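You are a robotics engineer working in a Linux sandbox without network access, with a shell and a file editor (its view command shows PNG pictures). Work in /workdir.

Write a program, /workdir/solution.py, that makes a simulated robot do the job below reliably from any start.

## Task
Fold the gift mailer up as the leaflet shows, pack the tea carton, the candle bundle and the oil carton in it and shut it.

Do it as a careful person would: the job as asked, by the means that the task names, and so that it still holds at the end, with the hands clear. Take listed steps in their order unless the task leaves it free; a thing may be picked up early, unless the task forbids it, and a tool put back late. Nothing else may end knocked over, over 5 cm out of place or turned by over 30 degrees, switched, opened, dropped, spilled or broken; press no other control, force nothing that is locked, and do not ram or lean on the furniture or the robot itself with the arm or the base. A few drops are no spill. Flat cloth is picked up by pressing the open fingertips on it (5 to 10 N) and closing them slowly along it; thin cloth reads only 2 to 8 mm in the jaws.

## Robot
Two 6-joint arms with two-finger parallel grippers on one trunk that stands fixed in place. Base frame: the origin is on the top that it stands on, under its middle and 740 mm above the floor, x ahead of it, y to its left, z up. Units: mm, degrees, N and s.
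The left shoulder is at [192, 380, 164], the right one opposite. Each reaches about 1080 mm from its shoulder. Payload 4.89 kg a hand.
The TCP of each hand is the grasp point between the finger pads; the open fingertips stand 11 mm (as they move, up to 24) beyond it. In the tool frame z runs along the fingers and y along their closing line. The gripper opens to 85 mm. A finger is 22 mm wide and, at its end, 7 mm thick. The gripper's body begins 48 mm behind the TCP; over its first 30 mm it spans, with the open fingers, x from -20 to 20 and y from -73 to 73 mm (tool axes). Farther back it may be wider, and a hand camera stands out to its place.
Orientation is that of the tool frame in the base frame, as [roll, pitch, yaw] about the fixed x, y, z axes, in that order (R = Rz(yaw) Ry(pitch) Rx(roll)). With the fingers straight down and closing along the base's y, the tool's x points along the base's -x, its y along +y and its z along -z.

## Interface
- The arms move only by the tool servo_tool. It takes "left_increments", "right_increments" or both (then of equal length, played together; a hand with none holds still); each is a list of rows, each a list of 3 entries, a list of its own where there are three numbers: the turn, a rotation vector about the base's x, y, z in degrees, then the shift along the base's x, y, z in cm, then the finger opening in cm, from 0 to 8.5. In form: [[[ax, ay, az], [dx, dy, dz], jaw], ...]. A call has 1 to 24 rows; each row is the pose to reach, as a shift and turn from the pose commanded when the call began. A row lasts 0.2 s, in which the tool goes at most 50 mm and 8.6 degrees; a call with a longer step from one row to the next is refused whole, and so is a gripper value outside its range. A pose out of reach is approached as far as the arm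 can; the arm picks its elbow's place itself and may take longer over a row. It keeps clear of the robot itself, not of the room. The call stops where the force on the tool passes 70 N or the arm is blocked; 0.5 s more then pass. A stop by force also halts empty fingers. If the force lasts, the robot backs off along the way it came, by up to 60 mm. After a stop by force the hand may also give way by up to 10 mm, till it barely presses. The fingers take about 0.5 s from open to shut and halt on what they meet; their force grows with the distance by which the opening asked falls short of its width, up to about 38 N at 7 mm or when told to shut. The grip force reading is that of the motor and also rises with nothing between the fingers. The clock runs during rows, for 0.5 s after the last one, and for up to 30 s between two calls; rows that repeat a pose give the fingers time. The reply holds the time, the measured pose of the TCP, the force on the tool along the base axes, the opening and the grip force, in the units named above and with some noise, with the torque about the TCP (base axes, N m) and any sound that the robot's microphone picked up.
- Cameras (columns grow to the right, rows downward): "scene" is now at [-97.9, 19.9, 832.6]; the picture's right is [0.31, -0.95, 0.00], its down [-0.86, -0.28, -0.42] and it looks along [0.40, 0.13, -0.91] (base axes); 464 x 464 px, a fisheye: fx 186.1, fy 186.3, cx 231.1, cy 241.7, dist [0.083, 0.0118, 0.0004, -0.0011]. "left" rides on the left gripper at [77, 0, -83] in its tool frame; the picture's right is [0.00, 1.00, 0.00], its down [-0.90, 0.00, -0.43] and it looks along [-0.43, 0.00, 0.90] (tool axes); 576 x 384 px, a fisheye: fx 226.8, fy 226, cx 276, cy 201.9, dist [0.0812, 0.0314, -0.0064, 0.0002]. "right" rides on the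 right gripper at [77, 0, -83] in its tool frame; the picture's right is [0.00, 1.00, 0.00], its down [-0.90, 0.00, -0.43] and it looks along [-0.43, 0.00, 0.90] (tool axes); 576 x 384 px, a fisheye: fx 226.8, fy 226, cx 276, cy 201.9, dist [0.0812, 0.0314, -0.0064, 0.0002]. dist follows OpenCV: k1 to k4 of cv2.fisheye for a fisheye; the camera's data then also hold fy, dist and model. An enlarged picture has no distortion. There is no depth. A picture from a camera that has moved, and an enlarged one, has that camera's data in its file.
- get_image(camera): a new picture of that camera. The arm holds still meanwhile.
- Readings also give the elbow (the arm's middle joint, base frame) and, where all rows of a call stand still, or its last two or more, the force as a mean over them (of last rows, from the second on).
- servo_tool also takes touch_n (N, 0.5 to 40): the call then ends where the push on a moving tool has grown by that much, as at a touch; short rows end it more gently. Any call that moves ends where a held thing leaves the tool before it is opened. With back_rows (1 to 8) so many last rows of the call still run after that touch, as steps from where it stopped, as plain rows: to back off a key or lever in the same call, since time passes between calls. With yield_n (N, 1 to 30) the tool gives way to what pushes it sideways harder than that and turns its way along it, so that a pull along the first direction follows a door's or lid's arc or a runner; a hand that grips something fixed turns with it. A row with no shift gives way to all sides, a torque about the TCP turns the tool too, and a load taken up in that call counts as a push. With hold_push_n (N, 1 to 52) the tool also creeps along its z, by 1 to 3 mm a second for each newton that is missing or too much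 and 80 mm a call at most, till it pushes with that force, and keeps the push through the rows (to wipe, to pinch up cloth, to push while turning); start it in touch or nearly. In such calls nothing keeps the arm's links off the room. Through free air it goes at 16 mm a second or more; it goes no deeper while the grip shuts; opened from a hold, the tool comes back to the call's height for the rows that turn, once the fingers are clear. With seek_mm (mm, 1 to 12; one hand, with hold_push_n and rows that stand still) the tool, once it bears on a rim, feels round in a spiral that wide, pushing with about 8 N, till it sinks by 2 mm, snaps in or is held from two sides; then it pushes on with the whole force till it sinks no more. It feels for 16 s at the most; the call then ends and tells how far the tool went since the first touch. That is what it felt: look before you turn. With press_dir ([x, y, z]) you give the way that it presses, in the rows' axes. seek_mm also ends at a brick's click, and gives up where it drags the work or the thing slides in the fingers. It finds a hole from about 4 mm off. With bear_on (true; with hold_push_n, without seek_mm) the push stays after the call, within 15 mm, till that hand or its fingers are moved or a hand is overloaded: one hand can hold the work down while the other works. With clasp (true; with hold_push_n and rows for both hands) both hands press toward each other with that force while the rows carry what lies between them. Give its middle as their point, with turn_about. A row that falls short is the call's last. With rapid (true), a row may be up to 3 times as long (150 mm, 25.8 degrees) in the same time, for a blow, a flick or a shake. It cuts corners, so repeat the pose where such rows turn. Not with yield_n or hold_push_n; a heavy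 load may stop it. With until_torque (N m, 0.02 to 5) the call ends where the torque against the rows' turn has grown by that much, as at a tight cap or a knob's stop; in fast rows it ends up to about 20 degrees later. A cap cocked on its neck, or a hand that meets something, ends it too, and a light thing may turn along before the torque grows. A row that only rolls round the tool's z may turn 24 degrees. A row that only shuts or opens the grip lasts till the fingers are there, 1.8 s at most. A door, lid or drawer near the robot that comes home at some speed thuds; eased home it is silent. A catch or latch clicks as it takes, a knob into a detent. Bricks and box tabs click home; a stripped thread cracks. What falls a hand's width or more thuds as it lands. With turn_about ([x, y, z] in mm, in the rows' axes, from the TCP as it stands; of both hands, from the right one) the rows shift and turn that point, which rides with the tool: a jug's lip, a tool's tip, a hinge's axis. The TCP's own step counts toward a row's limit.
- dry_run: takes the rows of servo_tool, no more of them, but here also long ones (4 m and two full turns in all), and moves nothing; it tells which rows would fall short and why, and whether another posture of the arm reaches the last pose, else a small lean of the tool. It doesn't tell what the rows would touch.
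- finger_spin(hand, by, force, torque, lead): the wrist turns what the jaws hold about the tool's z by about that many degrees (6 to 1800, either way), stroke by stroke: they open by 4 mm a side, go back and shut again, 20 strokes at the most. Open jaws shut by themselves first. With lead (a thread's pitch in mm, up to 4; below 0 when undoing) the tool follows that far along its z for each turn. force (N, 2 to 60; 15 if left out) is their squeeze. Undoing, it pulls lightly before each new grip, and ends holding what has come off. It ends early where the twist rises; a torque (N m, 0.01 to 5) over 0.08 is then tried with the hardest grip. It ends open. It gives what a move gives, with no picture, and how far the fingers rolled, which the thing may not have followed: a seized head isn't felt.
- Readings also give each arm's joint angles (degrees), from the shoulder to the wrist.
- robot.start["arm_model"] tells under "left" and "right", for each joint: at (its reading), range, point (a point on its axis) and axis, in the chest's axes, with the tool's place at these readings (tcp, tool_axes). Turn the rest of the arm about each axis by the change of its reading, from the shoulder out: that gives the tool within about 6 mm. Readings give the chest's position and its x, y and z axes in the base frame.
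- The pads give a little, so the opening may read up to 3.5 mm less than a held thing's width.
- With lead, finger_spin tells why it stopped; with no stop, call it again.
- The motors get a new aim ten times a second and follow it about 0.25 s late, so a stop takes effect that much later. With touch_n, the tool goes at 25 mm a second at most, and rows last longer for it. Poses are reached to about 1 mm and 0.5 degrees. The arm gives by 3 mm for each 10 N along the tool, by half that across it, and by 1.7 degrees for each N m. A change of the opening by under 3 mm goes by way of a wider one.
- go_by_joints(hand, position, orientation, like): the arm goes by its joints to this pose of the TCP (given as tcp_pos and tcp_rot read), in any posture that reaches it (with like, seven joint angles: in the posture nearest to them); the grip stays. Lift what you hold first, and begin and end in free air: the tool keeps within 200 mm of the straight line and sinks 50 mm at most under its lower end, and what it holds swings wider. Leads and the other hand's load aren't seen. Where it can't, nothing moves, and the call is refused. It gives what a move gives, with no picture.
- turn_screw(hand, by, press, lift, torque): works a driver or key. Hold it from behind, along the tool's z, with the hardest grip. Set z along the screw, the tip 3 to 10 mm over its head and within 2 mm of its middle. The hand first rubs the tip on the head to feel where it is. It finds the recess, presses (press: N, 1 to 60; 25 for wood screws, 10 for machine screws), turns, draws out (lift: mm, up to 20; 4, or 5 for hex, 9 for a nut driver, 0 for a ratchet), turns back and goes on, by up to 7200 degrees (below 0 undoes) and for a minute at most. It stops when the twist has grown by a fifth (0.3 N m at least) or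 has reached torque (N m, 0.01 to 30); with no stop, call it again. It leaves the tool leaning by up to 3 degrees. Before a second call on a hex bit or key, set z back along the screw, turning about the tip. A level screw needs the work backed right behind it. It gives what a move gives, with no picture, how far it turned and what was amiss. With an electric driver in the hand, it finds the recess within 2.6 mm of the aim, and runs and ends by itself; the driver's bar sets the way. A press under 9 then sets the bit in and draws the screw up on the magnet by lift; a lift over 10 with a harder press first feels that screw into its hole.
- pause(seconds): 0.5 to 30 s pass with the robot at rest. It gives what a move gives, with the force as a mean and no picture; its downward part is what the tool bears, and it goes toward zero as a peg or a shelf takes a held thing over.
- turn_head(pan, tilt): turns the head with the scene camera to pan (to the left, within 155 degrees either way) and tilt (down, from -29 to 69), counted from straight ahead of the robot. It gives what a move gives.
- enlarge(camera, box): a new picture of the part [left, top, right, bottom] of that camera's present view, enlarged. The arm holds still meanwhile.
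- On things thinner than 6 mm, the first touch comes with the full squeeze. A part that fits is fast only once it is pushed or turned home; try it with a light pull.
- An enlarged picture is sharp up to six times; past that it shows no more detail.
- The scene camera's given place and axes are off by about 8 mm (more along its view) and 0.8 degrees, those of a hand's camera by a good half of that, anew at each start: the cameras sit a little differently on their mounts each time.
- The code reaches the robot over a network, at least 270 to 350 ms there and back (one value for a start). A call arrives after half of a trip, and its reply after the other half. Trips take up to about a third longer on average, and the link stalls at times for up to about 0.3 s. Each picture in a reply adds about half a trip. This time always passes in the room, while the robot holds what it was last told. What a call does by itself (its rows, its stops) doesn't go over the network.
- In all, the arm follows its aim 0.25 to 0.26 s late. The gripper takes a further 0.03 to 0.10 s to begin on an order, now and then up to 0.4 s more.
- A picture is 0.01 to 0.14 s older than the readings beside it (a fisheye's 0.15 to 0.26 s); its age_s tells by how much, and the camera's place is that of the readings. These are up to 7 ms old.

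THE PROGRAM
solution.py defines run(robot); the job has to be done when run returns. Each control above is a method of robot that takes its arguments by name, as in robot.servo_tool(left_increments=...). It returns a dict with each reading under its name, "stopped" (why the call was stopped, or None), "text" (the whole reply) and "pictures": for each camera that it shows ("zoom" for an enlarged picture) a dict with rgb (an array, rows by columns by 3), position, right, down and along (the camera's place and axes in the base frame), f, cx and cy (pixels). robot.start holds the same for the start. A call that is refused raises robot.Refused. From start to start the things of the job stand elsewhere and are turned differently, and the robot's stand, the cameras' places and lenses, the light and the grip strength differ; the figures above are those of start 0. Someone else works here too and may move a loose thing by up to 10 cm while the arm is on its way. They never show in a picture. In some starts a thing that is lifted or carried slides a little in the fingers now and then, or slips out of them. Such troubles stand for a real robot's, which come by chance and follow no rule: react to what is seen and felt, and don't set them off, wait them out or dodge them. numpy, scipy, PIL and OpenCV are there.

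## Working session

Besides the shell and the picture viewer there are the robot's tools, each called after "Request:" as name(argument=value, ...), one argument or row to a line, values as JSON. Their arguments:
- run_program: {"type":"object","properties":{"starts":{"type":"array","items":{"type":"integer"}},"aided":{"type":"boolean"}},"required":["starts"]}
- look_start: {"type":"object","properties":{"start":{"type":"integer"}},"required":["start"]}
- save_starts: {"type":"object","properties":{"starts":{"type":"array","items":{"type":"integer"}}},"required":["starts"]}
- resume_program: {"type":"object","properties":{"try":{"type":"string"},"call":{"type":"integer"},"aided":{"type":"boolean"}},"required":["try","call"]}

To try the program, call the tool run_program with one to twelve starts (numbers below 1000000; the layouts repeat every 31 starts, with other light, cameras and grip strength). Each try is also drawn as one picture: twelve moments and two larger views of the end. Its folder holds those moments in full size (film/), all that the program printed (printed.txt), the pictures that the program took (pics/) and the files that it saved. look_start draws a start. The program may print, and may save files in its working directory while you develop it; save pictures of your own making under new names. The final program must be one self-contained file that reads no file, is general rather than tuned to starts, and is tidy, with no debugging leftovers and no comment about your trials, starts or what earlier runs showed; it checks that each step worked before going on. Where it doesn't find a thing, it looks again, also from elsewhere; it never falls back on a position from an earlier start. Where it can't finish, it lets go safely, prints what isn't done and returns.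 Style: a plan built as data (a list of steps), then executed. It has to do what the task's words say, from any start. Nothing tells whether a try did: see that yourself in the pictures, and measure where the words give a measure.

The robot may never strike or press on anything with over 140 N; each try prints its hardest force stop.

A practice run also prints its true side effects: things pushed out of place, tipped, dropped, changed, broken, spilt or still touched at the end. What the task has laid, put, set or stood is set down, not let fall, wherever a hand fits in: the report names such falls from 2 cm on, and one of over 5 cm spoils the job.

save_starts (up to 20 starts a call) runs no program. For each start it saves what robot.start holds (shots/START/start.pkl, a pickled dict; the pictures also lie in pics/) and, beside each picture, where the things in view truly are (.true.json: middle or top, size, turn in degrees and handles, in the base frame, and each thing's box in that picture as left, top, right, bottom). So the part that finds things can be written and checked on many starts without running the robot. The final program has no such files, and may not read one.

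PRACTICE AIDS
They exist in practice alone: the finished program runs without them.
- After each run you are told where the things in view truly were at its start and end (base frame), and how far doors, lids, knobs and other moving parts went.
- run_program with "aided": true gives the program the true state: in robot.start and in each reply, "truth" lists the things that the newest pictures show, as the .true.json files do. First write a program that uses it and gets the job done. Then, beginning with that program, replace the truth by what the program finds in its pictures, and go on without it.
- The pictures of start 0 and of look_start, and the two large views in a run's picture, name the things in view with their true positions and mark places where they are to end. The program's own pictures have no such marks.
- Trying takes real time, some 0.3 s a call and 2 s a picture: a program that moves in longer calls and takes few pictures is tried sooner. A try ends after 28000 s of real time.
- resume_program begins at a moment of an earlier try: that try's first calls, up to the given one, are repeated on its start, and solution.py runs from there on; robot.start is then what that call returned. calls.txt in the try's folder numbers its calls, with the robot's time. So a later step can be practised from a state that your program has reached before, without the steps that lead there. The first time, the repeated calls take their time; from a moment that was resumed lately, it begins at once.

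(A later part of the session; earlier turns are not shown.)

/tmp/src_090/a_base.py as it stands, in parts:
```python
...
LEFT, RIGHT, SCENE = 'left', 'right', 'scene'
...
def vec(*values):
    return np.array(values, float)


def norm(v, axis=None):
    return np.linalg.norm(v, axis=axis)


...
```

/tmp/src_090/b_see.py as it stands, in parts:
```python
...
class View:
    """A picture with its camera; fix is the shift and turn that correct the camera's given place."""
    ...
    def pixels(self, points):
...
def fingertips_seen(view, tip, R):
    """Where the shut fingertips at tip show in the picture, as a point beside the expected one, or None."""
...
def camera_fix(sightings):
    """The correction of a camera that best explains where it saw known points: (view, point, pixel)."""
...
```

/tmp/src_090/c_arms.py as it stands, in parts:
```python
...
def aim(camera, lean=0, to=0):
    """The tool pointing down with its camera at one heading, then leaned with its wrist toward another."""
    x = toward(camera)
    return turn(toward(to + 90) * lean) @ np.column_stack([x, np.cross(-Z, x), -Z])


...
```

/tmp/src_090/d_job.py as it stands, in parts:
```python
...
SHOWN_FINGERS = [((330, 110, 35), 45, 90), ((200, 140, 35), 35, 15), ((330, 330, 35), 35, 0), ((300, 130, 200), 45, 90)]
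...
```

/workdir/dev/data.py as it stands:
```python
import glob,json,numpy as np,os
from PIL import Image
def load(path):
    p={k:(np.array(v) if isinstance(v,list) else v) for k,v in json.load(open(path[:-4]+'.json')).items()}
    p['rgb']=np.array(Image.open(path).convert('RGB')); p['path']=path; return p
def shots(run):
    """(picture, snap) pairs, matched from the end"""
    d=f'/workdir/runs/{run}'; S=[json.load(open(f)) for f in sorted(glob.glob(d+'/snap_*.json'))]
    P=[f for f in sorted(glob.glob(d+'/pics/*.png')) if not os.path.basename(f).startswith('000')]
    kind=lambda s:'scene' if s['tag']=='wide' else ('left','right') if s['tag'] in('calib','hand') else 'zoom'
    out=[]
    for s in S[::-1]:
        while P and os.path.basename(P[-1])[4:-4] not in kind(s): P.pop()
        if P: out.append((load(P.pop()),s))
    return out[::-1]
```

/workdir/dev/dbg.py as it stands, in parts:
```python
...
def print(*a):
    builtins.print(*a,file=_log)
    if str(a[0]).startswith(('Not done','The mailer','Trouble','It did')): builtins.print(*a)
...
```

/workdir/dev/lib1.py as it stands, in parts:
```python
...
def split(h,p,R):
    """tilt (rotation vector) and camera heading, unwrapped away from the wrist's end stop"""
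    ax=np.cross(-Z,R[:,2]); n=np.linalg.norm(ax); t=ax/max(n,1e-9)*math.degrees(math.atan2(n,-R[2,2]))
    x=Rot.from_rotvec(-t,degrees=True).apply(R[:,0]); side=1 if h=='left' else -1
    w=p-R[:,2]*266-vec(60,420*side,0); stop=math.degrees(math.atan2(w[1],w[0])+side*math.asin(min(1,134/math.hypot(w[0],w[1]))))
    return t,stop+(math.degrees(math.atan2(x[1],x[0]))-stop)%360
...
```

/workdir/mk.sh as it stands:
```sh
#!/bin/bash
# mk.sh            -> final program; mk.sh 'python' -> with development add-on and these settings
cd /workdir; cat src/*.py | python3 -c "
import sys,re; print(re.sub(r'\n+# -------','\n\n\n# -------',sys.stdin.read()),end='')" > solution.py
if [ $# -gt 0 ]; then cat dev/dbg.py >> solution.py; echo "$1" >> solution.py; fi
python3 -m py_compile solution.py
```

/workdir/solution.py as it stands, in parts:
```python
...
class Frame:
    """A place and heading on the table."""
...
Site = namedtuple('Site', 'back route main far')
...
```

```bash
cd /workdir; ./mk.sh; wc -l solution.py; grep -n "truth\|D\.\|open(" solution.py | head; python3 -m pyflakes solution.py 2>&1 | head
```

```text
1750 solution.py
python3.13: No module named pyflakes
```

Request:
run_program(
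  starts=[122,117,115,109,126,130,112,105,102,120,124,125],
  aided=false,
)

```text
start 122: the program ran to its end; ended at 1111 s after 445 calls; force stops 0; side effects: none; picture: runs/091_start122/film.png
truly, at the start (base frame, mm): gift mailer middle [198.0, 299.0, 2.0], turned -175.0 degrees; tea carton middle [204.0, 659.0, 18.0], turned 75.0 degrees; gift mailer inside top [198.0, 295.0, 3.0], turned -175.0 degrees; candle bundle middle [357.0, 612.0, 18.0], turned 70.0 degrees; oil carton middle [280.0, 635.0, 20.0], turned 75.0 degrees; gift mailer left lid wing middle [327.0, 120.0, 2.0], turned to 0.0 degrees (shut 90.0, open 0.0); gift mailer left front ear middle [311.0, 404.0, 2.0], turned to -0.0 degrees (shut 90.0, open 0.0); gift mailer left back ear middle [329.0, 217.0, 2.0], turned to 0.0 degrees (shut 90.0, open 0.0); gift mailer left inner wall middle [404.0, 318.0, 2.0], turned to 0.0 degrees (shut 90.0, open 0.0); gift mailer left wall top middle [367.0, 315.0, 2.0], turned to 0.0 degrees (shut 90.0, open 0.0); order board middle [285.0, 634.0, 4.0], turned 73.0 degrees; gift mailer left outer wall middle [330.0, 311.0, 2.0], turned to 0.0 degrees (shut 90.0, open 0.0); gift mailer front wall middle [189.0, 394.0, 2.0], turned to 0.0 degrees (shut 90.0, open 0.0); gift mailer tuck flap middle [224.0, 21.0, 2.0], turned to -0.0 degrees (shut 90.0, open 0.0); gift mailer lid middle [215.0, 111.0, 2.0], turned to 0.0 degrees (shut 90.0, open 0.0); gift mailer back wall middle [207.0, 204.0, 2.0], turned to -0.0 degrees (shut 90.0, open 0.0)
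truly, at the end (base frame, mm): gift mailer middle [321.0, 5.0, 2.0], turned -92.0 degrees; tea carton middle [355.0, 17.0, 13.0], turned -92.0 degrees; gift mailer inside top [325.0, 4.0, 3.0], turned -92.0 degrees; candle bundle middle [299.0, 29.0, 13.0], turned -92.0 degrees; oil carton middle [321.0, -57.0, 15.0], turned -3.0 degrees; order board middle [285.0, 634.0, 4.0], turned 73.0 degrees
truly, parts that move: gift mailer left lid wing turns from 90 (shut) to 0 (open) degrees: 0 at the start, -0.9 to 154.6 on the way, 90.5 at the end; gift mailer left front ear turns from 90 (shut) to 0 (open) degrees: -0 at the start, -36.1 to 151.7 on the way, 89.5 at the end; gift mailer left back ear turns from 90 (shut) to 0 (open) degrees: 0 at the start, -75 to 149.7 on the way, 89.6 at the end; gift mailer left inner wall turns from 90 (shut) to 0 (open) degrees: 0 at the start, 0 to 108.4 on the way, 98.8 at the end; gift mailer left wall top turns from 90 (shut) to 0 (open) degrees: 0 at the start, -0.8 to 98.9 on the way, 80.5 at the end; gift mailer left outer wall turns from 90 (shut) to 0 (open) degrees: 0 at the start, 0 to 90.4 on the way, 89.7 at the end; gift mailer front wall turns from 90 (shut) to 0 (open) degrees: 0 at the start, 0 to 149 on the way, 83.9 at the end; gift mailer tuck flap turns from 90 (shut) to 0 (open) degrees: -0 at the start, -0 to 123.5 on the way, 88.5 at the end
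The mailer is folded, packed and shut.

start 117: the program ran to its end; ended at 1085 s after 445 calls; force stops 0; side effects: none; picture: runs/091_start117/film.png
truly, at the start (base frame, mm): gift mailer middle [54.0, -183.0, 2.0], turned -101.0 degrees; tea carton middle [232.0, -547.0, 18.0], turned 86.0 degrees; gift mailer inside top [58.0, -184.0, 3.0], turned -101.0 degrees; candle bundle middle [391.0, -565.0, 18.0], turned 81.0 degrees; oil carton middle [311.0, -556.0, 20.0], turned 86.0 degrees; mailer leaflet middle [549.0, -204.0, 133.0], turned -82.0 degrees; gift mailer left lid wing middle [262.0, -109.0, 2.0], turned to 0.0 degrees (shut 90.0, open 0.0); gift mailer tuck flap middle [329.0, -237.0, 2.0], turned to -0.0 degrees (shut 90.0, open 0.0); gift mailer lid middle [240.0, -219.0, 2.0], turned to -0.0 degrees (shut 90.0, open 0.0); gift mailer left back ear middle [170.0, -81.0, 2.0], turned to 0.0 degrees (shut 90.0, open 0.0); gift mailer back wall middle [148.0, -201.0, 2.0], turned to -0.0 degrees (shut 90.0, open 0.0); gift mailer right lid wing middle [219.0, -330.0, 2.0], turned to 0.0 degrees (shut 90.0, open 0.0)
truly, at the end (base frame, mm): gift mailer middle [280.0, -4.0, 2.0], turned -93.0 degrees; gift mailer inside top [284.0, -4.0, 3.0], turned -93.0 degrees; order board middle [307.0, -556.0, 4.0], turned 84.0 degrees
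truly, parts that move: gift mailer left lid wing turns from 90 (shut) to 0 (open) degrees: 0 at the start, -0.3 to 153.7 on the way, 90.1 at the end; gift mailer tuck flap turns from 90 (shut) to 0 (open) degrees: -0 at the start, -0 to 123.8 on the way, 88.5 at the end; gift mailer lid turns from 90 (shut) to 0 (open) degrees: -0 at the start, -62.2 to 91.1 on the way, 91 at the end; gift mailer left back ear turns from 90 (shut) to 0 (open) degrees: 0 at the start, -76.1 to 147.4 on the way, 89.6 at the end; gift mailer back wall turns from 90 (shut) to 0 (open) degrees: -0 at the start, -0 to 160.5 on the way, 91.1 at the end; gift mailer right lid wing turns from 90 (shut) to 0 (open) degrees: 0 at the start, -6.6 to 153.1 on the way, 89.6 at the end; gift mailer left outer wall turns from 90 (shut) to 0 (open) degrees: 0 at the start, 0 to 90.4 on the way, 89.7 at the end; gift mailer left inner wall turns from 90 (shut) to 0 (open) degrees: 0 at the start, 0 to 109.3 on the way, 98.6 at the end
The mailer is folded, packed and shut.

start 115: the program ran to its end; ended at 1221 s after 480 calls; force stops 2, the hardest at 70 N; side effects: none; picture: runs/091_start115/film.png
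truly, at the start (base frame, mm): gift mailer middle [36.0, -175.0, 2.0], turned -80.0 degrees; tea carton middle [418.0, -441.0, 18.0], turned -87.0 degrees; gift mailer inside top [40.0, -174.0, 3.0], turned -80.0 degrees; candle bundle middle [258.0, -443.0, 18.0], turned -92.0 degrees; oil carton middle [338.0, -442.0, 20.0], turned -87.0 degrees; mailer leaflet middle [500.0, -85.0, 133.0], turned -88.0 degrees; gift mailer tuck flap middle [312.0, -129.0, 2.0], turned to -0.0 degrees (shut 90.0, open 0.0)
truly, at the end (base frame, mm): gift mailer middle [257.0, -5.0, 2.0], turned -94.0 degrees; gift mailer inside top [261.0, -5.0, 3.0], turned -94.0 degrees
truly, parts that move: gift mailer tuck flap turns from 90 (shut) to 0 (open) degrees: -0 at the start, -0.5 to 124.7 on the way, 88.5 at the end; gift mailer lid turns from 90 (shut) to 0 (open) degrees: 0 at the start, -61.8 to 91.1 on the way, 91 at the end; gift mailer left lid wing turns from 90 (shut) to 0 (open) degrees: 0 at the start, -1.2 to 150.4 on the way, 89.1 at the end; gift mailer right lid wing turns from 90 (shut) to 0 (open) degrees: 0 at the start, -8.6 to 151.5 on the way, 89.1 at the end; gift mailer back wall turns from 90 (shut) to 0 (open) degrees: -0 at the start, -0 to 160.3 on the way, 91.1 at the end; gift mailer left back ear turns from 90 (shut) to 0 (open) degrees: 0 at the start, -75.5 to 147.7 on the way, 89.6 at the end; gift mailer right back ear turns from 90 (shut) to 0 (open) degrees: 0 at the start, -75.5 to 157.2 on the way, 89.6 at the end; gift mailer left outer wall turns from 90 (shut) to 0 (open) degrees: 0 at the start, 0 to 90.4 on the way, 89.6 at the end
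The mailer is folded, packed and shut.

start 109: the program ran to its end; ended at 1119 s after 470 calls; force stops 0; side effects: none; picture: runs/091_start109/film.png
truly, at the start (base frame, mm): gift mailer middle [251.0, 420.0, 2.0], turned 160.0 degrees; tea carton middle [187.0, 670.0, 18.0], turned -99.0 degrees; gift mailer inside top [249.0, 416.0, 3.0], turned 160.0 degrees; candle bundle middle [30.0, 702.0, 18.0], turned -104.0 degrees; oil carton middle [109.0, 686.0, 20.0], turned -99.0 degrees; order board middle [104.0, 687.0, 4.0], turned -101.0 degrees; gift mailer left lid wing middle [292.0, 203.0, 2.0], turned to 0.0 degrees (shut 90.0, open 0.0); gift mailer right front ear middle [167.0, 550.0, 2.0], turned to -0.0 degrees (shut 90.0, open 0.0); gift mailer left back ear middle [334.0, 290.0, 2.0], turned to 0.0 degrees (shut 90.0, open 0.0); gift mailer tuck flap middle [156.0, 157.0, 2.0], turned to -0.0 degrees (shut 90.0, open 0.0); gift mailer lid middle [186.0, 242.0, 2.0], turned to 0.0 degrees (shut 90.0, open 0.0); gift mailer right inner wall middle [56.0, 490.0, 2.0], turned to 0.0 degrees (shut 90.0, open 0.0); gift mailer left inner wall middle [445.0, 350.0, 2.0], turned to 0.0 degrees (shut 90.0, open 0.0); gift mailer right wall top middle [91.0, 478.0, 2.0], turned to 0.0 degrees (shut 90.0, open 0.0); gift mailer front wall middle [283.0, 510.0, 2.0], turned to 0.0 degrees (shut 90.0, open 0.0); gift mailer left wall top middle [410.0, 363.0, 2.0], turned to 0.0 degrees (shut 90.0, open 0.0)
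truly, at the end (base frame, mm): gift mailer middle [318.0, -2.0, 2.0], turned -92.0 degrees; tea carton middle [353.0, 19.0, 13.0], turned 88.0 degrees; gift mailer inside top [322.0, -2.0, 3.0], turned -92.0 degrees; candle bundle middle [295.0, 28.0, 13.0], turned 88.0 degrees; oil carton middle [319.0, -60.0, 15.0], turned 178.0 degrees; order board middle [104.0, 687.0, 4.0], turned -101.0 degrees
truly, parts that move: gift mailer left lid wing turns from 90 (shut) to 0 (open) degrees: 0 at the start, -0.7 to 152 on the way, 89.2 at the end; gift mailer right front ear turns from 90 (shut) to 0 (open) degrees: -0 at the start, -29.9 to 153.1 on the way, 89.5 at the end; gift mailer left back ear turns from 90 (shut) to 0 (open) degrees: 0 at the start, -74.5 to 149.4 on the way, 89.6 at the end; gift mailer tuck flap turns from 90 (shut) to 0 (open) degrees: -0 at the start, -0 to 124.7 on the way, 88.5 at the end; gift mailer lid turns from 90 (shut) to 0 (open) degrees: 0 at the start, -63 to 91.1 on the way, 91 at the end; gift mailer right inner wall turns from 90 (shut) to 0 (open) degrees: 0 at the start, 0 to 109.1 on the way, 99 at the end; gift mailer left inner wall turns from 90 (shut) to 0 (open) degrees: 0 at the start, 0 to 108.2 on the way, 98.8 at the end; gift mailer right wall top turns from 90 (shut) to 0 (open) degrees: 0 at the start, -0.8 to 95.6 on the way, 80.3 at the end
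The mailer is folded, packed and shut.

start 126: the program ran to its end; ended at 1071 s after 438 calls; force stops 0; side effects: none; picture: runs/091_start126/film.png
truly, at the start (base frame, mm): gift mailer middle [248.0, 364.0, 2.0], turned 109.0 degrees; tea carton middle [156.0, 760.0, 18.0], turned 77.0 degrees; gift mailer inside top [245.0, 362.0, 3.0], turned 109.0 degrees; candle bundle middle [311.0, 719.0, 18.0], turned 72.0 degrees; oil carton middle [233.0, 740.0, 20.0], turned 77.0 degrees; gift mailer left inner wall middle [315.0, 168.0, 2.0], turned to 0.0 degrees (shut 90.0, open 0.0); order board middle [238.0, 738.0, 4.0], turned 75.0 degrees; gift mailer left wall top middle [303.0, 203.0, 2.0], turned to 0.0 degrees (shut 90.0, open 0.0); gift mailer left front ear middle [377.0, 278.0, 2.0], turned to -0.0 degrees (shut 90.0, open 0.0); gift mailer left outer wall middle [291.0, 238.0, 2.0], turned to 0.0 degrees (shut 90.0, open 0.0); gift mailer left back ear middle [199.0, 217.0, 2.0], turned to 0.0 degrees (shut 90.0, open 0.0)
truly, at the end (base frame, mm): gift mailer middle [321.0, -1.0, 2.0], turned -91.0 degrees; tea carton middle [354.0, 21.0, 13.0], turned -90.0 degrees; gift mailer inside top [325.0, -1.0, 3.0], turned -91.0 degrees; candle bundle middle [293.0, 24.0, 13.0], turned -89.0 degrees; oil carton middle [320.0, -62.0, 15.0], turned -3.0 degrees; order board middle [238.0, 738.0, 4.0], turned 75.0 degrees
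truly, parts that move: gift mailer left inner wall turns from 90 (shut) to 0 (open) degrees: 0 at the start, 0 to 109.5 on the way, 98.4 at the end; gift mailer left wall top turns from 90 (shut) to 0 (open) degrees: 0 at the start, -0.8 to 97.8 on the way, 80.9 at the end; gift mailer left front ear turns from 90 (shut) to 0 (open) degrees: -0 at the start, -27.9 to 151.9 on the way, 89.5 at the end; gift mailer left outer wall turns from 90 (shut) to 0 (open) degrees: 0 at the start, 0 to 90.4 on the way, 89.7 at the end; gift mailer left back ear turns from 90 (shut) to 0 (open) degrees: 0 at the start, -75.3 to 150.3 on the way, 89.6 at the end; gift mailer right front ear turns from 90 (shut) to 0 (open) degrees: -0 at the start, -27.9 to 152.5 on the way, 89.6 at the end; gift mailer right inner wall turns from 90 (shut) to 0 (open) degrees: 0 at the start, -0.1 to 128.5 on the way, 90.5 at the end; gift mailer right wall top turns from 90 (shut) to 0 (open) degrees: 0 at the start, -0.8 to 89.3 on the way, 88.9 at the end
The mailer is folded, packed and shut.

start 130: the program ran to its end; ended at 1062 s after 438 calls; force stops 0; side effects: none; picture: runs/091_start130/film.png
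truly, at the start (base frame, mm): gift mailer middle [107.0, -189.0, 2.0], turned -85.0 degrees; tea carton middle [326.0, -626.0, 18.0], turned -166.0 degrees; gift mailer inside top [111.0, -189.0, 3.0], turned -85.0 degrees; candle bundle middle [292.0, -470.0, 18.0], turned -171.0 degrees; oil carton middle [309.0, -548.0, 20.0], turned -166.0 degrees; mailer leaflet middle [562.0, -203.0, 133.0], turned -87.0 degrees; gift mailer tuck flap middle [386.0, -163.0, 2.0], turned to -0.0 degrees (shut 90.0, open 0.0); gift mailer left lid wing middle [286.0, -59.0, 2.0], turned to 0.0 degrees (shut 90.0, open 0.0); gift mailer lid middle [296.0, -171.0, 2.0], turned to -0.0 degrees (shut 90.0, open 0.0); gift mailer left back ear middle [190.0, -58.0, 2.0], turned to 0.0 degrees (shut 90.0, open 0.0); gift mailer right lid wing middle [307.0, -283.0, 2.0], turned to 0.0 degrees (shut 90.0, open 0.0); gift mailer back wall middle [203.0, -180.0, 2.0], turned to -0.0 degrees (shut 90.0, open 0.0)
truly, at the end (base frame, mm): gift mailer middle [296.0, -7.0, 2.0], turned -94.0 degrees; gift mailer inside top [300.0, -7.0, 3.0], turned -94.0 degrees; order board middle [308.0, -543.0, 4.0], turned -168.0 degrees
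truly, parts that move: gift mailer tuck flap turns from 90 (shut) to 0 (open) degrees: -0 at the start, -0 to 124.9 on the way, 88.5 at the end; gift mailer left lid wing turns from 90 (shut) to 0 (open) degrees: 0 at the start, 0 to 151.2 on the way, 89.2 at the end; gift mailer lid turns from 90 (shut) to 0 (open) degrees: -0 at the start, -61.7 to 91.1 on the way, 91 at the end; gift mailer left back ear turns from 90 (shut) to 0 (open) degrees: 0 at the start, -75.9 to 146.4 on the way, 89.6 at the end; gift mailer right lid wing turns from 90 (shut) to 0 (open) degrees: 0 at the start, -6.9 to 150.6 on the way, 89.1 at the end; gift mailer back wall turns from 90 (shut) to 0 (open) degrees: -0 at the start, -0 to 160.5 on the way, 91.1 at the end; gift mailer right back ear turns from 90 (shut) to 0 (open) degrees: 0 at the start, -75.9 to 156.7 on the way, 89.6 at the end; gift mailer left outer wall turns from 90 (shut) to 0 (open) degrees: 0 at the start, 0 to 90.4 on the way, 89.7 at the end
Trouble while trying to pack the candle bundle: a finger came down on something at the candle bundle.
The mailer is folded, packed and shut.

start 112: the program ran to its end; ended at 1093 s after 440 calls; force stops 0; side effects: none; picture: runs/091_start112/film.png
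truly, at the start (base frame, mm): gift mailer middle [234.0, 363.0, 2.0], turned 120.0 degrees; tea carton middle [166.0, 740.0, 18.0], turned 93.0 degrees; gift mailer inside top [230.0, 361.0, 3.0], turned 120.0 degrees; candle bundle middle [326.0, 744.0, 18.0], turned 88.0 degrees; oil carton middle [246.0, 742.0, 20.0], turned 93.0 degrees; gift mailer left inner wall middle [338.0, 185.0, 2.0], turned to 0.0 degrees (shut 90.0, open 0.0); gift mailer left wall top middle [320.0, 217.0, 2.0], turned to 0.0 degrees (shut 90.0, open 0.0); order board middle [251.0, 742.0, 4.0], turned 91.0 degrees; gift mailer left outer wall middle [301.0, 249.0, 2.0], turned to 0.0 degrees (shut 90.0, open 0.0); gift mailer left front ear middle [377.0, 305.0, 2.0], turned to -0.0 degrees (shut 90.0, open 0.0); gift mailer left back ear middle [214.0, 210.0, 2.0], turned to 0.0 degrees (shut 90.0, open 0.0)
truly, at the end (base frame, mm): gift mailer middle [323.0, -1.0, 2.0], turned -92.0 degrees; tea carton middle [357.0, 25.0, 13.0], turned -92.0 degrees; gift mailer inside top [327.0, -1.0, 3.0], turned -92.0 degrees; candle bundle middle [299.0, 24.0, 13.0], turned -90.0 degrees; oil carton middle [323.0, -62.0, 15.0], turned -1.0 degrees; order board middle [251.0, 742.0, 4.0], turned 91.0 degrees
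truly, parts that move: gift mailer left inner wall turns from 90 (shut) to 0 (open) degrees: 0 at the start, 0 to 108.7 on the way, 98.7 at the end; gift mailer left wall top turns from 90 (shut) to 0 (open) degrees: 0 at the start, -0.9 to 98.2 on the way, 80.6 at the end; gift mailer left outer wall turns from 90 (shut) to 0 (open) degrees: 0 at the start, 0 to 90.4 on the way, 89.7 at the end; gift mailer left front ear turns from 90 (shut) to 0 (open) degrees: -0 at the start, -25.2 to 152.9 on the way, 89.5 at the end; gift mailer left back ear turns from 90 (shut) to 0 (open) degrees: 0 at the start, -73.1 to 149.2 on the way, 89.6 at the end; gift mailer right front ear turns from 90 (shut) to 0 (open) degrees: -0 at the start, -25.2 to 151.1 on the way, 89.5 at the end; gift mailer left lid wing turns from 90 (shut) to 0 (open) degrees: 0 at the start, -0.6 to 151.3 on the way, 89.2 at the end; gift mailer back wall turns from 90 (shut) to 0 (open) degrees: -0 at the start, -0 to 159.6 on the way, 91.1 at the end
The mailer is folded, packed and shut.

start 105: the program ran to its end; ended at 983 s after 398 calls; force stops 0; side effects: none; picture: runs/091_start105/film.png
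truly, at the start (base frame, mm): gift mailer middle [326.0, 399.0, 2.0], turned 77.0 degrees; tea carton middle [323.0, 726.0, 18.0], turned -90.0 degrees; gift mailer inside top [323.0, 400.0, 3.0], turned 77.0 degrees; candle bundle middle [163.0, 732.0, 18.0], turned -95.0 degrees; oil carton middle [243.0, 729.0, 20.0], turned -90.0 degrees; gift mailer right front ear middle [446.0, 497.0, 2.0], turned to -0.0 degrees (shut 90.0, open 0.0); gift mailer right outer wall middle [356.0, 528.0, 2.0], turned to 0.0 degrees (shut 90.0, open 0.0); gift mailer front wall middle [419.0, 378.0, 2.0], turned to 0.0 degrees (shut 90.0, open 0.0); gift mailer right wall top middle [365.0, 565.0, 2.0], turned to 0.0 degrees (shut 90.0, open 0.0); gift mailer right inner wall middle [373.0, 601.0, 2.0], turned to 0.0 degrees (shut 90.0, open 0.0); gift mailer right back ear middle [262.0, 540.0, 2.0], turned to 0.0 degrees (shut 90.0, open 0.0); gift mailer back wall middle [233.0, 421.0, 2.0], turned to -0.0 degrees (shut 90.0, open 0.0); gift mailer left front ear middle [390.0, 259.0, 2.0], turned to -0.0 degrees (shut 90.0, open 0.0); gift mailer left outer wall middle [296.0, 270.0, 2.0], turned to 0.0 degrees (shut 90.0, open 0.0); gift mailer right lid wing middle [167.0, 552.0, 2.0], turned to 0.0 degrees (shut 90.0, open 0.0); gift mailer left back ear middle [207.0, 301.0, 2.0], turned to 0.0 degrees (shut 90.0, open 0.0)
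truly, at the end (base frame, mm): gift mailer middle [319.0, -1.0, 2.0], turned -92.0 degrees; tea carton middle [353.0, 22.0, 13.0], turned 88.0 degrees; gift mailer inside top [323.0, -1.0, 3.0], turned -92.0 degrees; candle bundle middle [293.0, 25.0, 13.0], turned 89.0 degrees; oil carton middle [317.0, -63.0, 15.0], turned 178.0 degrees; order board middle [238.0, 729.0, 4.0], turned -92.0 degrees
truly, parts that move: gift mailer right front ear turns from 90 (shut) to 0 (open) degrees: -0 at the start, -22.9 to 152.3 on the way, 89.5 at the end; gift mailer right outer wall turns from 90 (shut) to 0 (open) degrees: 0 at the start, 0 to 90.4 on the way, 89.7 at the end; gift mailer front wall turns from 90 (shut) to 0 (open) degrees: 0 at the start, 0 to 144.8 on the way, 84 at the end; gift mailer right wall top turns from 90 (shut) to 0 (open) degrees: 0 at the start, -0.9 to 96.4 on the way, 81.6 at the end; gift mailer right inner wall turns from 90 (shut) to 0 (open) degrees: 0 at the start, 0 to 108.7 on the way, 97.7 at the end; gift mailer right back ear turns from 90 (shut) to 0 (open) degrees: 0 at the start, -75.1 to 157.1 on the way, 89.6 at the end; gift mailer back wall turns from 90 (shut) to 0 (open) degrees: -0 at the start, -0 to 160.2 on the way, 91.1 at the end; gift mailer left front ear turns from 90 (shut) to 0 (open) degrees: -0 at the start, -22.9 to 152.3 on the way, 89.5 at the end
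The mailer is folded, packed and shut.

start 102: the program ran to its end; ended at 1012 s after 394 calls; force stops 0; side effects: none; picture: runs/091_start102/film.png
truly, at the start (base frame, mm): gift mailer middle [332.0, 233.0, 2.0], turned 114.0 degrees; tea carton middle [236.0, 669.0, 18.0], turned 79.0 degrees; gift mailer inside top [328.0, 232.0, 3.0], turned 114.0 degrees; candle bundle middle [392.0, 634.0, 18.0], turned 74.0 degrees; oil carton middle [314.0, 652.0, 20.0], turned 79.0 degrees; gift mailer left inner wall middle [416.0, 45.0, 2.0], turned to 0.0 degrees (shut 90.0, open 0.0); gift mailer left wall top middle [401.0, 78.0, 2.0], turned to 0.0 degrees (shut 90.0, open 0.0); gift mailer left front ear middle [468.0, 160.0, 2.0], turned to -0.0 degrees (shut 90.0, open 0.0); gift mailer left outer wall middle [386.0, 112.0, 2.0], turned to 0.0 degrees (shut 90.0, open 0.0); gift mailer left back ear middle [296.0, 83.0, 2.0], turned to 0.0 degrees (shut 90.0, open 0.0); gift mailer front wall middle [418.0, 272.0, 2.0], turned to 0.0 degrees (shut 90.0, open 0.0); order board middle [319.0, 651.0, 4.0], turned 77.0 degrees; gift mailer back wall middle [244.0, 194.0, 2.0], turned to -0.0 degrees (shut 90.0, open 0.0); gift mailer left lid wing middle [204.0, 53.0, 2.0], turned to 0.0 degrees (shut 90.0, open 0.0); gift mailer lid middle [159.0, 155.0, 2.0], turned to 0.0 degrees (shut 90.0, open 0.0); gift mailer right front ear middle [367.0, 384.0, 2.0], turned to -0.0 degrees (shut 90.0, open 0.0)
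truly, at the end (base frame, mm): gift mailer middle [322.0, -1.0, 2.0], turned -91.0 degrees; tea carton middle [354.0, 21.0, 13.0], turned -91.0 degrees; gift mailer inside top [326.0, -1.0, 3.0], turned -91.0 degrees; candle bundle middle [295.0, 23.0, 13.0], turned -90.0 degrees; oil carton middle [321.0, -64.0, 15.0], turned -2.0 degrees; order board middle [319.0, 651.0, 4.0], turned 77.0 degrees
truly, parts that move: gift mailer left inner wall turns from 90 (shut) to 0 (open) degrees: 0 at the start, -0.1 to 109.4 on the way, 93 at the end; gift mailer left wall top turns from 90 (shut) to 0 (open) degrees: 0 at the start, -0.8 to 98.1 on the way, 86.4 at the end; gift mailer left front ear turns from 90 (shut) to 0 (open) degrees: -0 at the start, -27.9 to 152.3 on the way, 89.5 at the end; gift mailer left outer wall turns from 90 (shut) to 0 (open) degrees: 0 at the start, 0 to 90.4 on the way, 89.6 at the end; gift mailer left back ear turns from 90 (shut) to 0 (open) degrees: 0 at the start, -75.3 to 148.4 on the way, 89.6 at the end; gift mailer front wall turns from 90 (shut) to 0 (open) degrees: 0 at the start, 0 to 147.1 on the way, 84.3 at the end; gift mailer back wall turns from 90 (shut) to 0 (open) degrees: -0 at the start, -0 to 160.3 on the way, 91.1 at the end; gift mailer left lid wing turns from 90 (shut) to 0 (open) degrees: 0 at the start, 0 to 152.9 on the way, 89.7 at the end
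The mailer is folded, packed and shut.

start 120: the program ran to its end; ended at 720 s after 269 calls; force stops 0; side effects: none; picture: runs/091_start120/film.png
truly, at the start (base frame, mm): gift mailer middle [200.0, 227.0, 2.0], turned 113.0 degrees; tea carton middle [123.0, 613.0, 18.0], turned 87.0 degrees; gift mailer inside top [197.0, 225.0, 3.0], turned 113.0 degrees; candle bundle middle [283.0, 598.0, 18.0], turned 82.0 degrees; oil carton middle [203.0, 605.0, 20.0], turned 87.0 degrees; gift mailer left front ear middle [335.0, 151.0, 2.0], turned to -0.0 degrees (shut 90.0, open 0.0); gift mailer left inner wall middle [281.0, 37.0, 2.0], turned to 0.0 degrees (shut 90.0, open 0.0); gift mailer left wall top middle [267.0, 71.0, 2.0], turned to 0.0 degrees (shut 90.0, open 0.0); gift mailer left outer wall middle [252.0, 105.0, 2.0], turned to 0.0 degrees (shut 90.0, open 0.0); gift mailer front wall middle [288.0, 264.0, 2.0], turned to 0.0 degrees (shut 90.0, open 0.0); order board middle [208.0, 605.0, 4.0], turned 85.0 degrees; gift mailer left back ear middle [162.0, 77.0, 2.0], turned to 0.0 degrees (shut 90.0, open 0.0)
truly, at the end (base frame, mm): gift mailer middle [275.0, 0.0, 2.0], turned -90.0 degrees; tea carton middle [123.0, 613.0, 18.0], turned 87.0 degrees; gift mailer inside top [279.0, 0.0, 3.0], turned -90.0 degrees; candle bundle middle [283.0, 598.0, 18.0], turned 82.0 degrees; oil carton middle [203.0, 605.0, 20.0], turned 87.0 degrees; order board middle [208.0, 605.0, 4.0], turned 85.0 degrees
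truly, parts that move: gift mailer left front ear turns from 90 (shut) to 0 (open) degrees: -0 at the start, -33.5 to 154.5 on the way, 89.5 at the end; gift mailer left inner wall turns from 90 (shut) to 0 (open) degrees: 0 at the start, 0 to 107.9 on the way, 99.1 at the end; gift mailer left wall top turns from 90 (shut) to 0 (open) degrees: 0 at the start, -0.9 to 99 on the way, 80.3 at the end; gift mailer left outer wall turns from 90 (shut) to 0 (open) degrees: 0 at the start, 0 to 90.4 on the way, 89.6 at the end; gift mailer front wall turns from 90 (shut) to 0 (open) degrees: 0 at the start, 0 to 148.4 on the way, 87.3 at the end; gift mailer left back ear turns from 90 (shut) to 0 (open) degrees: 0 at the start, -72.3 to 146.4 on the way, 89.7 at the end; gift mailer back wall turns from 90 (shut) to 0 (open) degrees: -0 at the start, -0.1 to 159.3 on the way, 83.6 at the end; gift mailer right front ear turns from 90 (shut) to 0 (open) degrees: -0 at the start, -33.5 to 152.5 on the way, 89.2 at the end
It did not work to swing the right wall up.
It did not work to swing the right wall up.
It did not work to swing the right wall up.
It did not work to swing the right wall up.
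It did not work to swing the right wall up.
Not done: swing the right wall up; roll the right wall in and lock its tabs; pack the tea carton; pack the candle bundle; pack the oil carton; fold the right wing in; fold the left wing in; tuck the flap in and shut the lid.

start 124: the program ran to its end; ended at 973 s after 400 calls; force stops 1, the hardest at 70 N; side effects: none; picture: runs/091_start124/film.png
truly, at the start (base frame, mm): gift mailer middle [206.0, 221.0, 2.0], turned 106.0 degrees; tea carton middle [333.0, 618.0, 18.0], turned -91.0 degrees; gift mailer inside top [202.0, 220.0, 3.0], turned 106.0 degrees; candle bundle middle [173.0, 626.0, 18.0], turned -96.0 degrees; oil carton middle [253.0, 622.0, 20.0], turned -91.0 degrees; order board middle [248.0, 622.0, 4.0], turned -93.0 degrees; gift mailer left front ear middle [330.0, 129.0, 2.0], turned to -0.0 degrees (shut 90.0, open 0.0); gift mailer left inner wall middle [262.0, 22.0, 2.0], turned to 0.0 degrees (shut 90.0, open 0.0); gift mailer left wall top middle [252.0, 57.0, 2.0], turned to 0.0 degrees (shut 90.0, open 0.0); gift mailer left outer wall middle [242.0, 93.0, 2.0], turned to 0.0 degrees (shut 90.0, open 0.0); gift mailer front wall middle [297.0, 247.0, 2.0], turned to 0.0 degrees (shut 90.0, open 0.0); gift mailer left back ear middle [148.0, 77.0, 2.0], turned to 0.0 degrees (shut 90.0, open 0.0); gift mailer right inner wall middle [149.0, 420.0, 2.0], turned to 0.0 degrees (shut 90.0, open 0.0)
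truly, at the end (base frame, mm): gift mailer middle [313.0, 1.0, 2.0], turned -92.0 degrees; tea carton middle [346.0, 20.0, 13.0], turned 89.0 degrees; gift mailer inside top [317.0, 1.0, 3.0], turned -92.0 degrees; candle bundle middle [281.0, 19.0, 13.0], turned 90.0 degrees; oil carton middle [314.0, -59.0, 15.0], turned 178.0 degrees; order board middle [248.0, 622.0, 4.0], turned -93.0 degrees
truly, parts that move: gift mailer left front ear turns from 90 (shut) to 0 (open) degrees: -0 at the start, -16.5 to 150.7 on the way, 89.5 at the end; gift mailer left inner wall turns from 90 (shut) to 0 (open) degrees: 0 at the start, -0.1 to 110.1 on the way, 98.7 at the end; gift mailer left wall top turns from 90 (shut) to 0 (open) degrees: 0 at the start, -0.9 to 92 on the way, 80.6 at the end; gift mailer left outer wall turns from 90 (shut) to 0 (open) degrees: 0 at the start, 0 to 90.4 on the way, 89.7 at the end; gift mailer front wall turns from 90 (shut) to 0 (open) degrees: 0 at the start, 0 to 142.5 on the way, 83.9 at the end; gift mailer left back ear turns from 90 (shut) to 0 (open) degrees: 0 at the start, -74.3 to 149.1 on the way, 89.6 at the end; gift mailer right inner wall turns from 90 (shut) to 0 (open) degrees: 0 at the start, 0 to 110.4 on the way, 95.2 at the end; gift mailer back wall turns from 90 (shut) to 0 (open) degrees: -0 at the start, -0 to 160 on the way, 91.1 at the end
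The mailer is folded, packed and shut.

start 125: the program ran to its end; ended at 1006 s after 412 calls; force stops 0; side effects: none; picture: runs/091_start125/film.png
truly, at the start (base frame, mm): gift mailer middle [315.0, 292.0, 2.0], turned 89.0 degrees; tea carton middle [171.0, 679.0, 18.0], turned -86.0 degrees; gift mailer inside top [311.0, 292.0, 3.0], turned 89.0 degrees; candle bundle middle [11.0, 675.0, 18.0], turned -91.0 degrees; oil carton middle [91.0, 677.0, 20.0], turned -86.0 degrees; order board middle [86.0, 677.0, 4.0], turned -88.0 degrees; gift mailer left front ear middle [407.0, 167.0, 2.0], turned to -0.0 degrees (shut 90.0, open 0.0); gift mailer left inner wall middle [311.0, 85.0, 2.0], turned to 0.0 degrees (shut 90.0, open 0.0); gift mailer left wall top middle [312.0, 122.0, 2.0], turned to 0.0 degrees (shut 90.0, open 0.0); gift mailer right inner wall middle [318.0, 498.0, 2.0], turned to 0.0 degrees (shut 90.0, open 0.0); gift mailer left outer wall middle [312.0, 159.0, 2.0], turned to 0.0 degrees (shut 90.0, open 0.0); gift mailer right wall top middle [318.0, 461.0, 2.0], turned to 0.0 degrees (shut 90.0, open 0.0); gift mailer front wall middle [410.0, 290.0, 2.0], turned to 0.0 degrees (shut 90.0, open 0.0); gift mailer right outer wall middle [317.0, 424.0, 2.0], turned to 0.0 degrees (shut 90.0, open 0.0); gift mailer left back ear middle [218.0, 171.0, 2.0], turned to 0.0 degrees (shut 90.0, open 0.0); gift mailer right back ear middle [223.0, 416.0, 2.0], turned to 0.0 degrees (shut 90.0, open 0.0)
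truly, at the end (base frame, mm): gift mailer middle [311.0, 2.0, 2.0], turned -91.0 degrees; tea carton middle [343.0, 25.0, 13.0], turned 90.0 degrees; gift mailer inside top [315.0, 2.0, 3.0], turned -91.0 degrees; candle bundle middle [282.0, 19.0, 13.0], turned 90.0 degrees; oil carton middle [313.0, -59.0, 15.0], turned 179.0 degrees; order board middle [86.0, 677.0, 4.0], turned -88.0 degrees
truly, parts that move: gift mailer left front ear turns from 90 (shut) to 0 (open) degrees: -0 at the start, -27.9 to 152.3 on the way, 89.5 at the end; gift mailer left inner wall turns from 90 (shut) to 0 (open) degrees: 0 at the start, 0 to 108.9 on the way, 97.4 at the end; gift mailer left wall top turns from 90 (shut) to 0 (open) degrees: 0 at the start, -0.8 to 98.8 on the way, 81.9 at the end; gift mailer right inner wall turns from 90 (shut) to 0 (open) degrees: 0 at the start, 0 to 109 on the way, 97.3 at the end; gift mailer left outer wall turns from 90 (shut) to 0 (open) degrees: 0 at the start, 0 to 90.4 on the way, 89.6 at the end; gift mailer right wall top turns from 90 (shut) to 0 (open) degrees: 0 at the start, -0.9 to 96.4 on the way, 82.1 at the end; gift mailer front wall turns from 90 (shut) to 0 (open) degrees: 0 at the start, 0 to 146.9 on the way, 85.7 at the end; gift mailer right outer wall turns from 90 (shut) to 0 (open) degrees: 0 at the start, 0 to 90.4 on the way, 89.6 at the end
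The mailer is folded, packed and shut.
```

View /workdir/runs/091_start120/film.png

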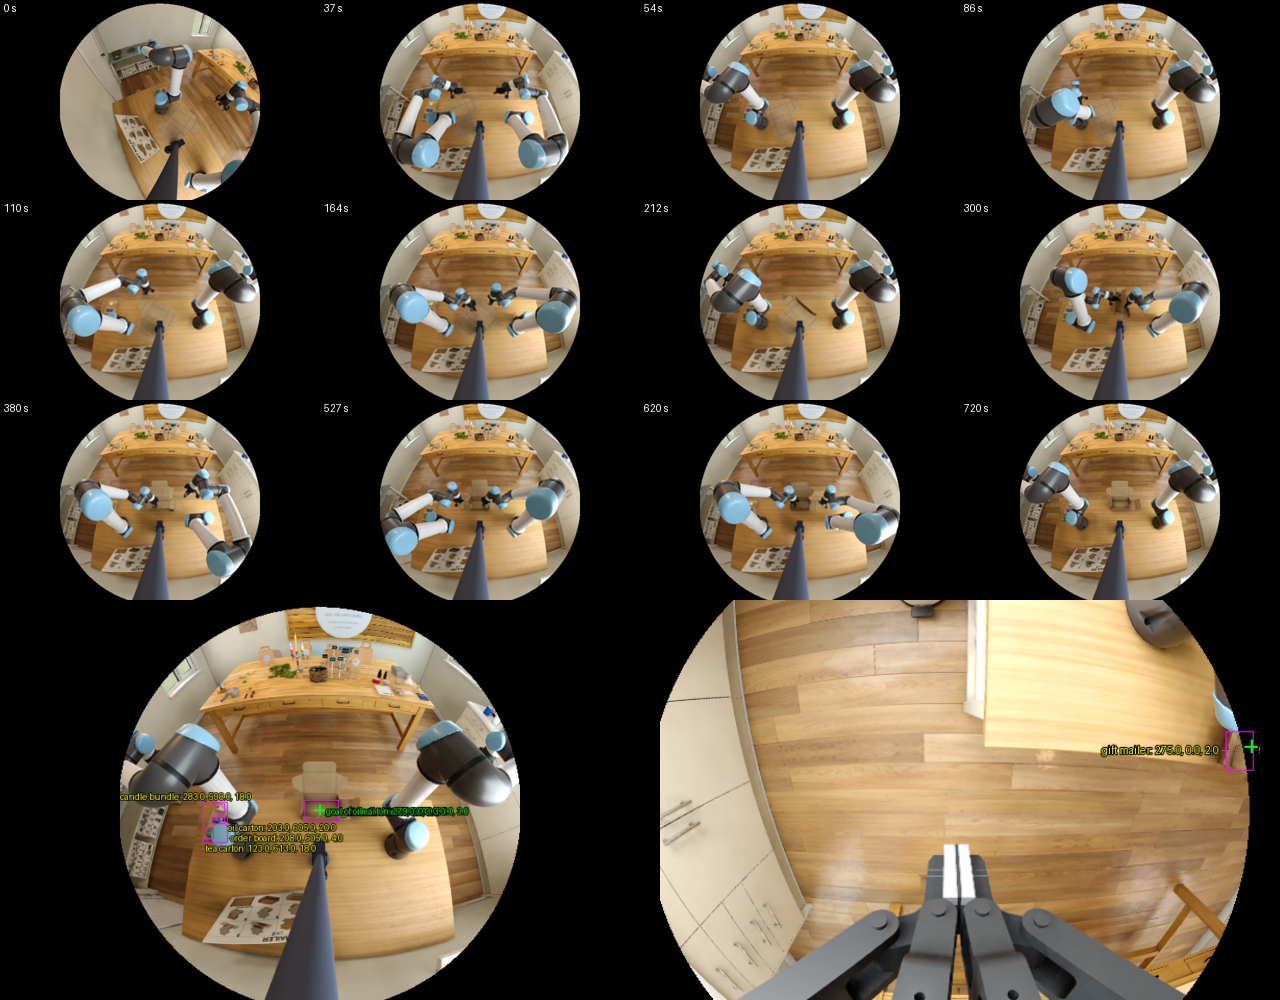

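```bash
cd /workdir; cp solution.py /tmp/solution_091.py; ls runs/091_start120/pics | grep png | tail -14 | tr '\n' ' '; awk '$1>=205' runs/091_start120/calls.txt | awk '{printf "%s:%s:%s ",$1,$2,substr($4,1,3)}'
```

```text
211_zoom.png 216_zoom.png 222_zoom.png 231_zoom.png 240_zoom.png 253_zoom.png 271_zoom.png 276_zoom.png 281_zoom.png 295_zoom.png 300_zoom.png 304_zoom.png 309_zoom.png 313_zoom.png 205:526.9:ser 206:528.3:ser 207:529.9:ser 208:535.6:ser 209:540.4:ser 210:543.4:ser 211:543.8:enl 212:549.9:ser 213:555.6:ser 214:557.2:ser 215:559.0:ser 216:562.1:ser 217:566.7:ser 218:568.9:ser 219:570.7:ser 220:573.6:ser 221:575.5:ser 222:578.0:ser 223:580.1:ser 224:582.2:ser 225:583.8:ser 226:587.4:ser 227:587.8:enl 228:590.5:ser 229:596.2:ser 230:598.0:ser 231:601.0:ser 232:601.4:enl 233:602.9:ser 234:606.9:ser 235:607.9:ser 236:609.7:ser 237:610.1:enl 238:615.8:ser 239:618.2:ser 240:619.6:ser 241:620.9:ser 242:622.9:ser 243:624.8:ser 244:630.4:ser 245:631.8:ser 246:633.5:ser 247:639.1:ser 248:643.9:ser 249:646.9:ser 250:647.3:enl 251:653.5:ser 252:658.3:ser 253:661.3:ser 254:661.7:enl 255:667.9:ser 256:672.7:ser 257:675.7:ser 258:676.0:enl 259:682.2:ser 260:687.0:ser 261:690.1:ser 262:690.4:enl 263:696.6:ser 264:701.4:ser 265:704.5:ser 266:704.8:enl 267:711.0:ser 268:714.0:ser 269:719.4:ser 
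```

```bash
cd /workdir; P=runs/091_start120/pics; python3 sheet.py /tmp/s.png $P/271_zoom.png $P/276_zoom.png $P/281_zoom.png $P/295_zoom.png $P/300_zoom.png $P/313_zoom.png; cat sheet.py | head -20
```

```text
import sys,glob
from PIL import Image
fs=sys.argv[2:]; n=len(fs); c=min(n,3 if n<7 else 4); s=1500//max(c,2) if c>2 else 640
ims=[Image.open(f).convert('RGB') for f in fs]
h=max(int(s*i.size[1]/i.size[0]) for i in ims)
W=Image.new('RGB',(c*s,h*((n+c-1)//c)))
for i,im in enumerate(ims): W.paste(im.resize((s,int(s*im.size[1]/im.size[0])),Image.LANCZOS),((i%c)*s,(i//c)*h))
W.save(sys.argv[1])
```

View /tmp/s.png

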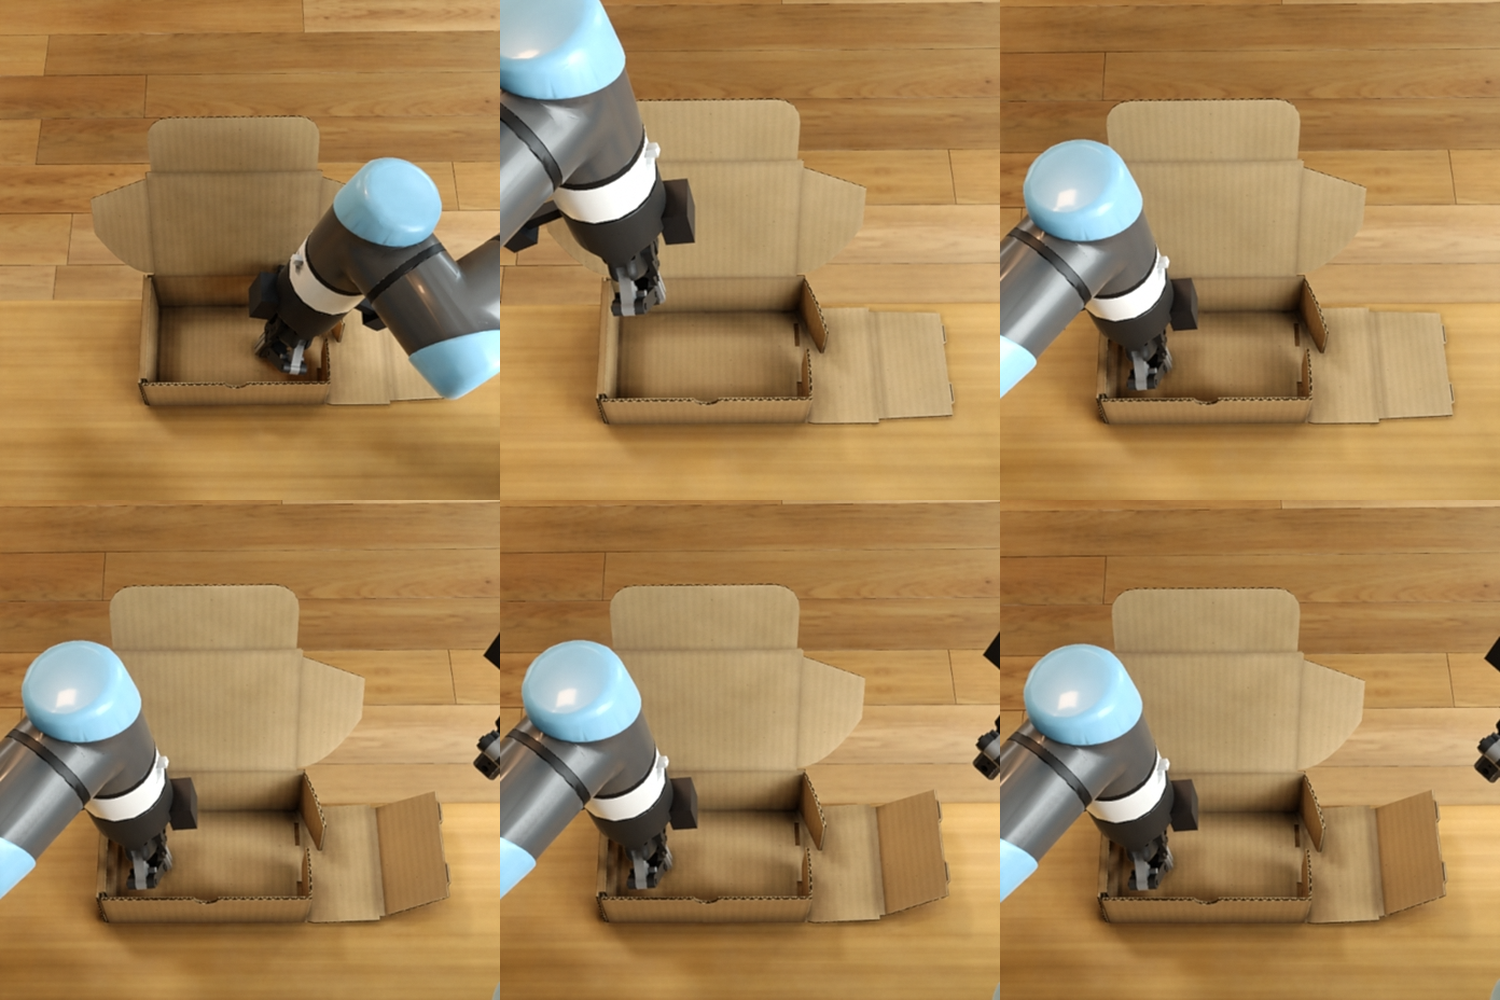

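```bash
cd /workdir; cat > dev/ru.py <<'E'
# ru.py 'settings' SITEX RUN:CALL:first[:last[:holder]] ...   resume points of tries that ran without the add-on
import sys,json,subprocess,glob,numpy as np
res=[]; 
for a in sys.argv[2:]:
    x,run,call,first,last,holder=(a.split(':')+['',''])[:6]; d='/workdir/runs/'+run; call=int(call); x=float(x)
    t=[float(l.split()[1]) for l in open(d+'/calls.txt') if l.split()[0]==str(call)][0]
    n=int(run.split('start')[1])%31
    goods={t['name']:[*t['centre'][:2],t['yaw']] for f in glob.glob(f'/workdir/shots/{n}/pics/*.true.json') for t in json.load(open(f))['things'] if t['name'] in('tea carton','candle bundle','oil carton')}
    site='Site(Frame(290,-15,0),[],Frame(315,0,-90),365)' if x==315 else 'Site(Frame(280,-15,0),[],Frame(272,0,-90),315)' if x==272 else f'Site(Frame(388,318,-20),[Frame(420,375,-28),Frame(385,402,-88),Frame(328,392,-92),Frame(272,260,-90)],Frame({x},0,-90),400)'
    res.append(dict(t=t,first=first,last=last,holder=holder,fix=json.load(open(f'/tmp/fix_{run}.json')),goods=goods,site=site))
subprocess.run(['/workdir/mk.sh',f'D.res={res!r}\n'+sys.argv[1]],check=True)
E
grep -n "def run" -A3 solution.py | head -5; cat runs/091_start120/pics/009_zoom.json | head -c 600; ls runs/091_start120/pics | grep png | head -20 | tr '\n' ' '
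```

```text
1742:def run(robot):
1743-    job = Job(robot)
1744-    for number, step in enumerate(PLAN):
1745-        if not carry_out(job, step):
{"position": [-94.9, 0.1, 832.5], "right": [0.0006, -1.0, 0.0], "down": [-0.9063, -0.0005, -0.4226], "along": [0.4226, 0.0002, -0.9063], "f": 1396.5, "cx": 403.7, "cy": 315.4, "age_s": 0.181}000_left.png 000_right.png 000_scene.png 005_scene.png 009_zoom.png 010_left.png 011_zoom.png 012_right.png 016_zoom.png 017_left.png 018_zoom.png 019_right.png 023_zoom.png 024_zoom.png 028_zoom.png 029_zoom.png 033_scene.png 035_scene.png 036_zoom.png 038_zoom.png 
```

```bash
cd /workdir; cat > dev/fixof.py <<'E'
import sys; sys.path.insert(0,'/workdir/dev')
from vt import *
def fixof(run):
    P=lambda c:[load(f) for f in sorted(glob.glob(f'/workdir/runs/{run}/pics/*_{c}.png')) if not f.endswith(f'000_{c}.png')]
    K=[(vec(x,y*s,z),aim(180,lean,to*s)) for (x,y,z),lean,to in SHOWN_FINGERS for s in(1,-1)]; out={}
    for cam,pics,keys in((SCENE,P('zoom')[:8],K),(LEFT,P('left')[:2],K[0:4:2]),(RIGHT,P('right')[:2],K[1:4:2])):
        S=[]
        for p,(tip,R) in zip(pics,keys):
            v=View(p); q=fingertips_seen(v,tip,R)
            if q is not None and (cam==SCENE or norm(q-tip)<13): S.append((v,tip,v.pixels(q)))
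        out[cam]=camera_fix(S)[0].tolist()
    json.dump(out,open(f'/tmp/fix_{run}.json','w')); return out
if __name__=='__main__':
    for r in sys.argv[1:]: print(r,np.round(list(fixof(r).values()),1).tolist())
E
python3 dev/fixof.py 091_start120; python3 dev/ru.py 'D.verbose=2; D.film=250; TRIES=1' "272:091_start120:237:swing the right:swing the right:INNER_LEFT_HOLD"
```

```text
091_start120 [[3.4, 7.4, 10.6, 0.1, -0.4, 0.3], [-1.2, 2.2, 0.9, -0.0, -0.0, -0.0], [-3.4, -3.1, 1.9, 0.1, -0.1, 0.0]]
```

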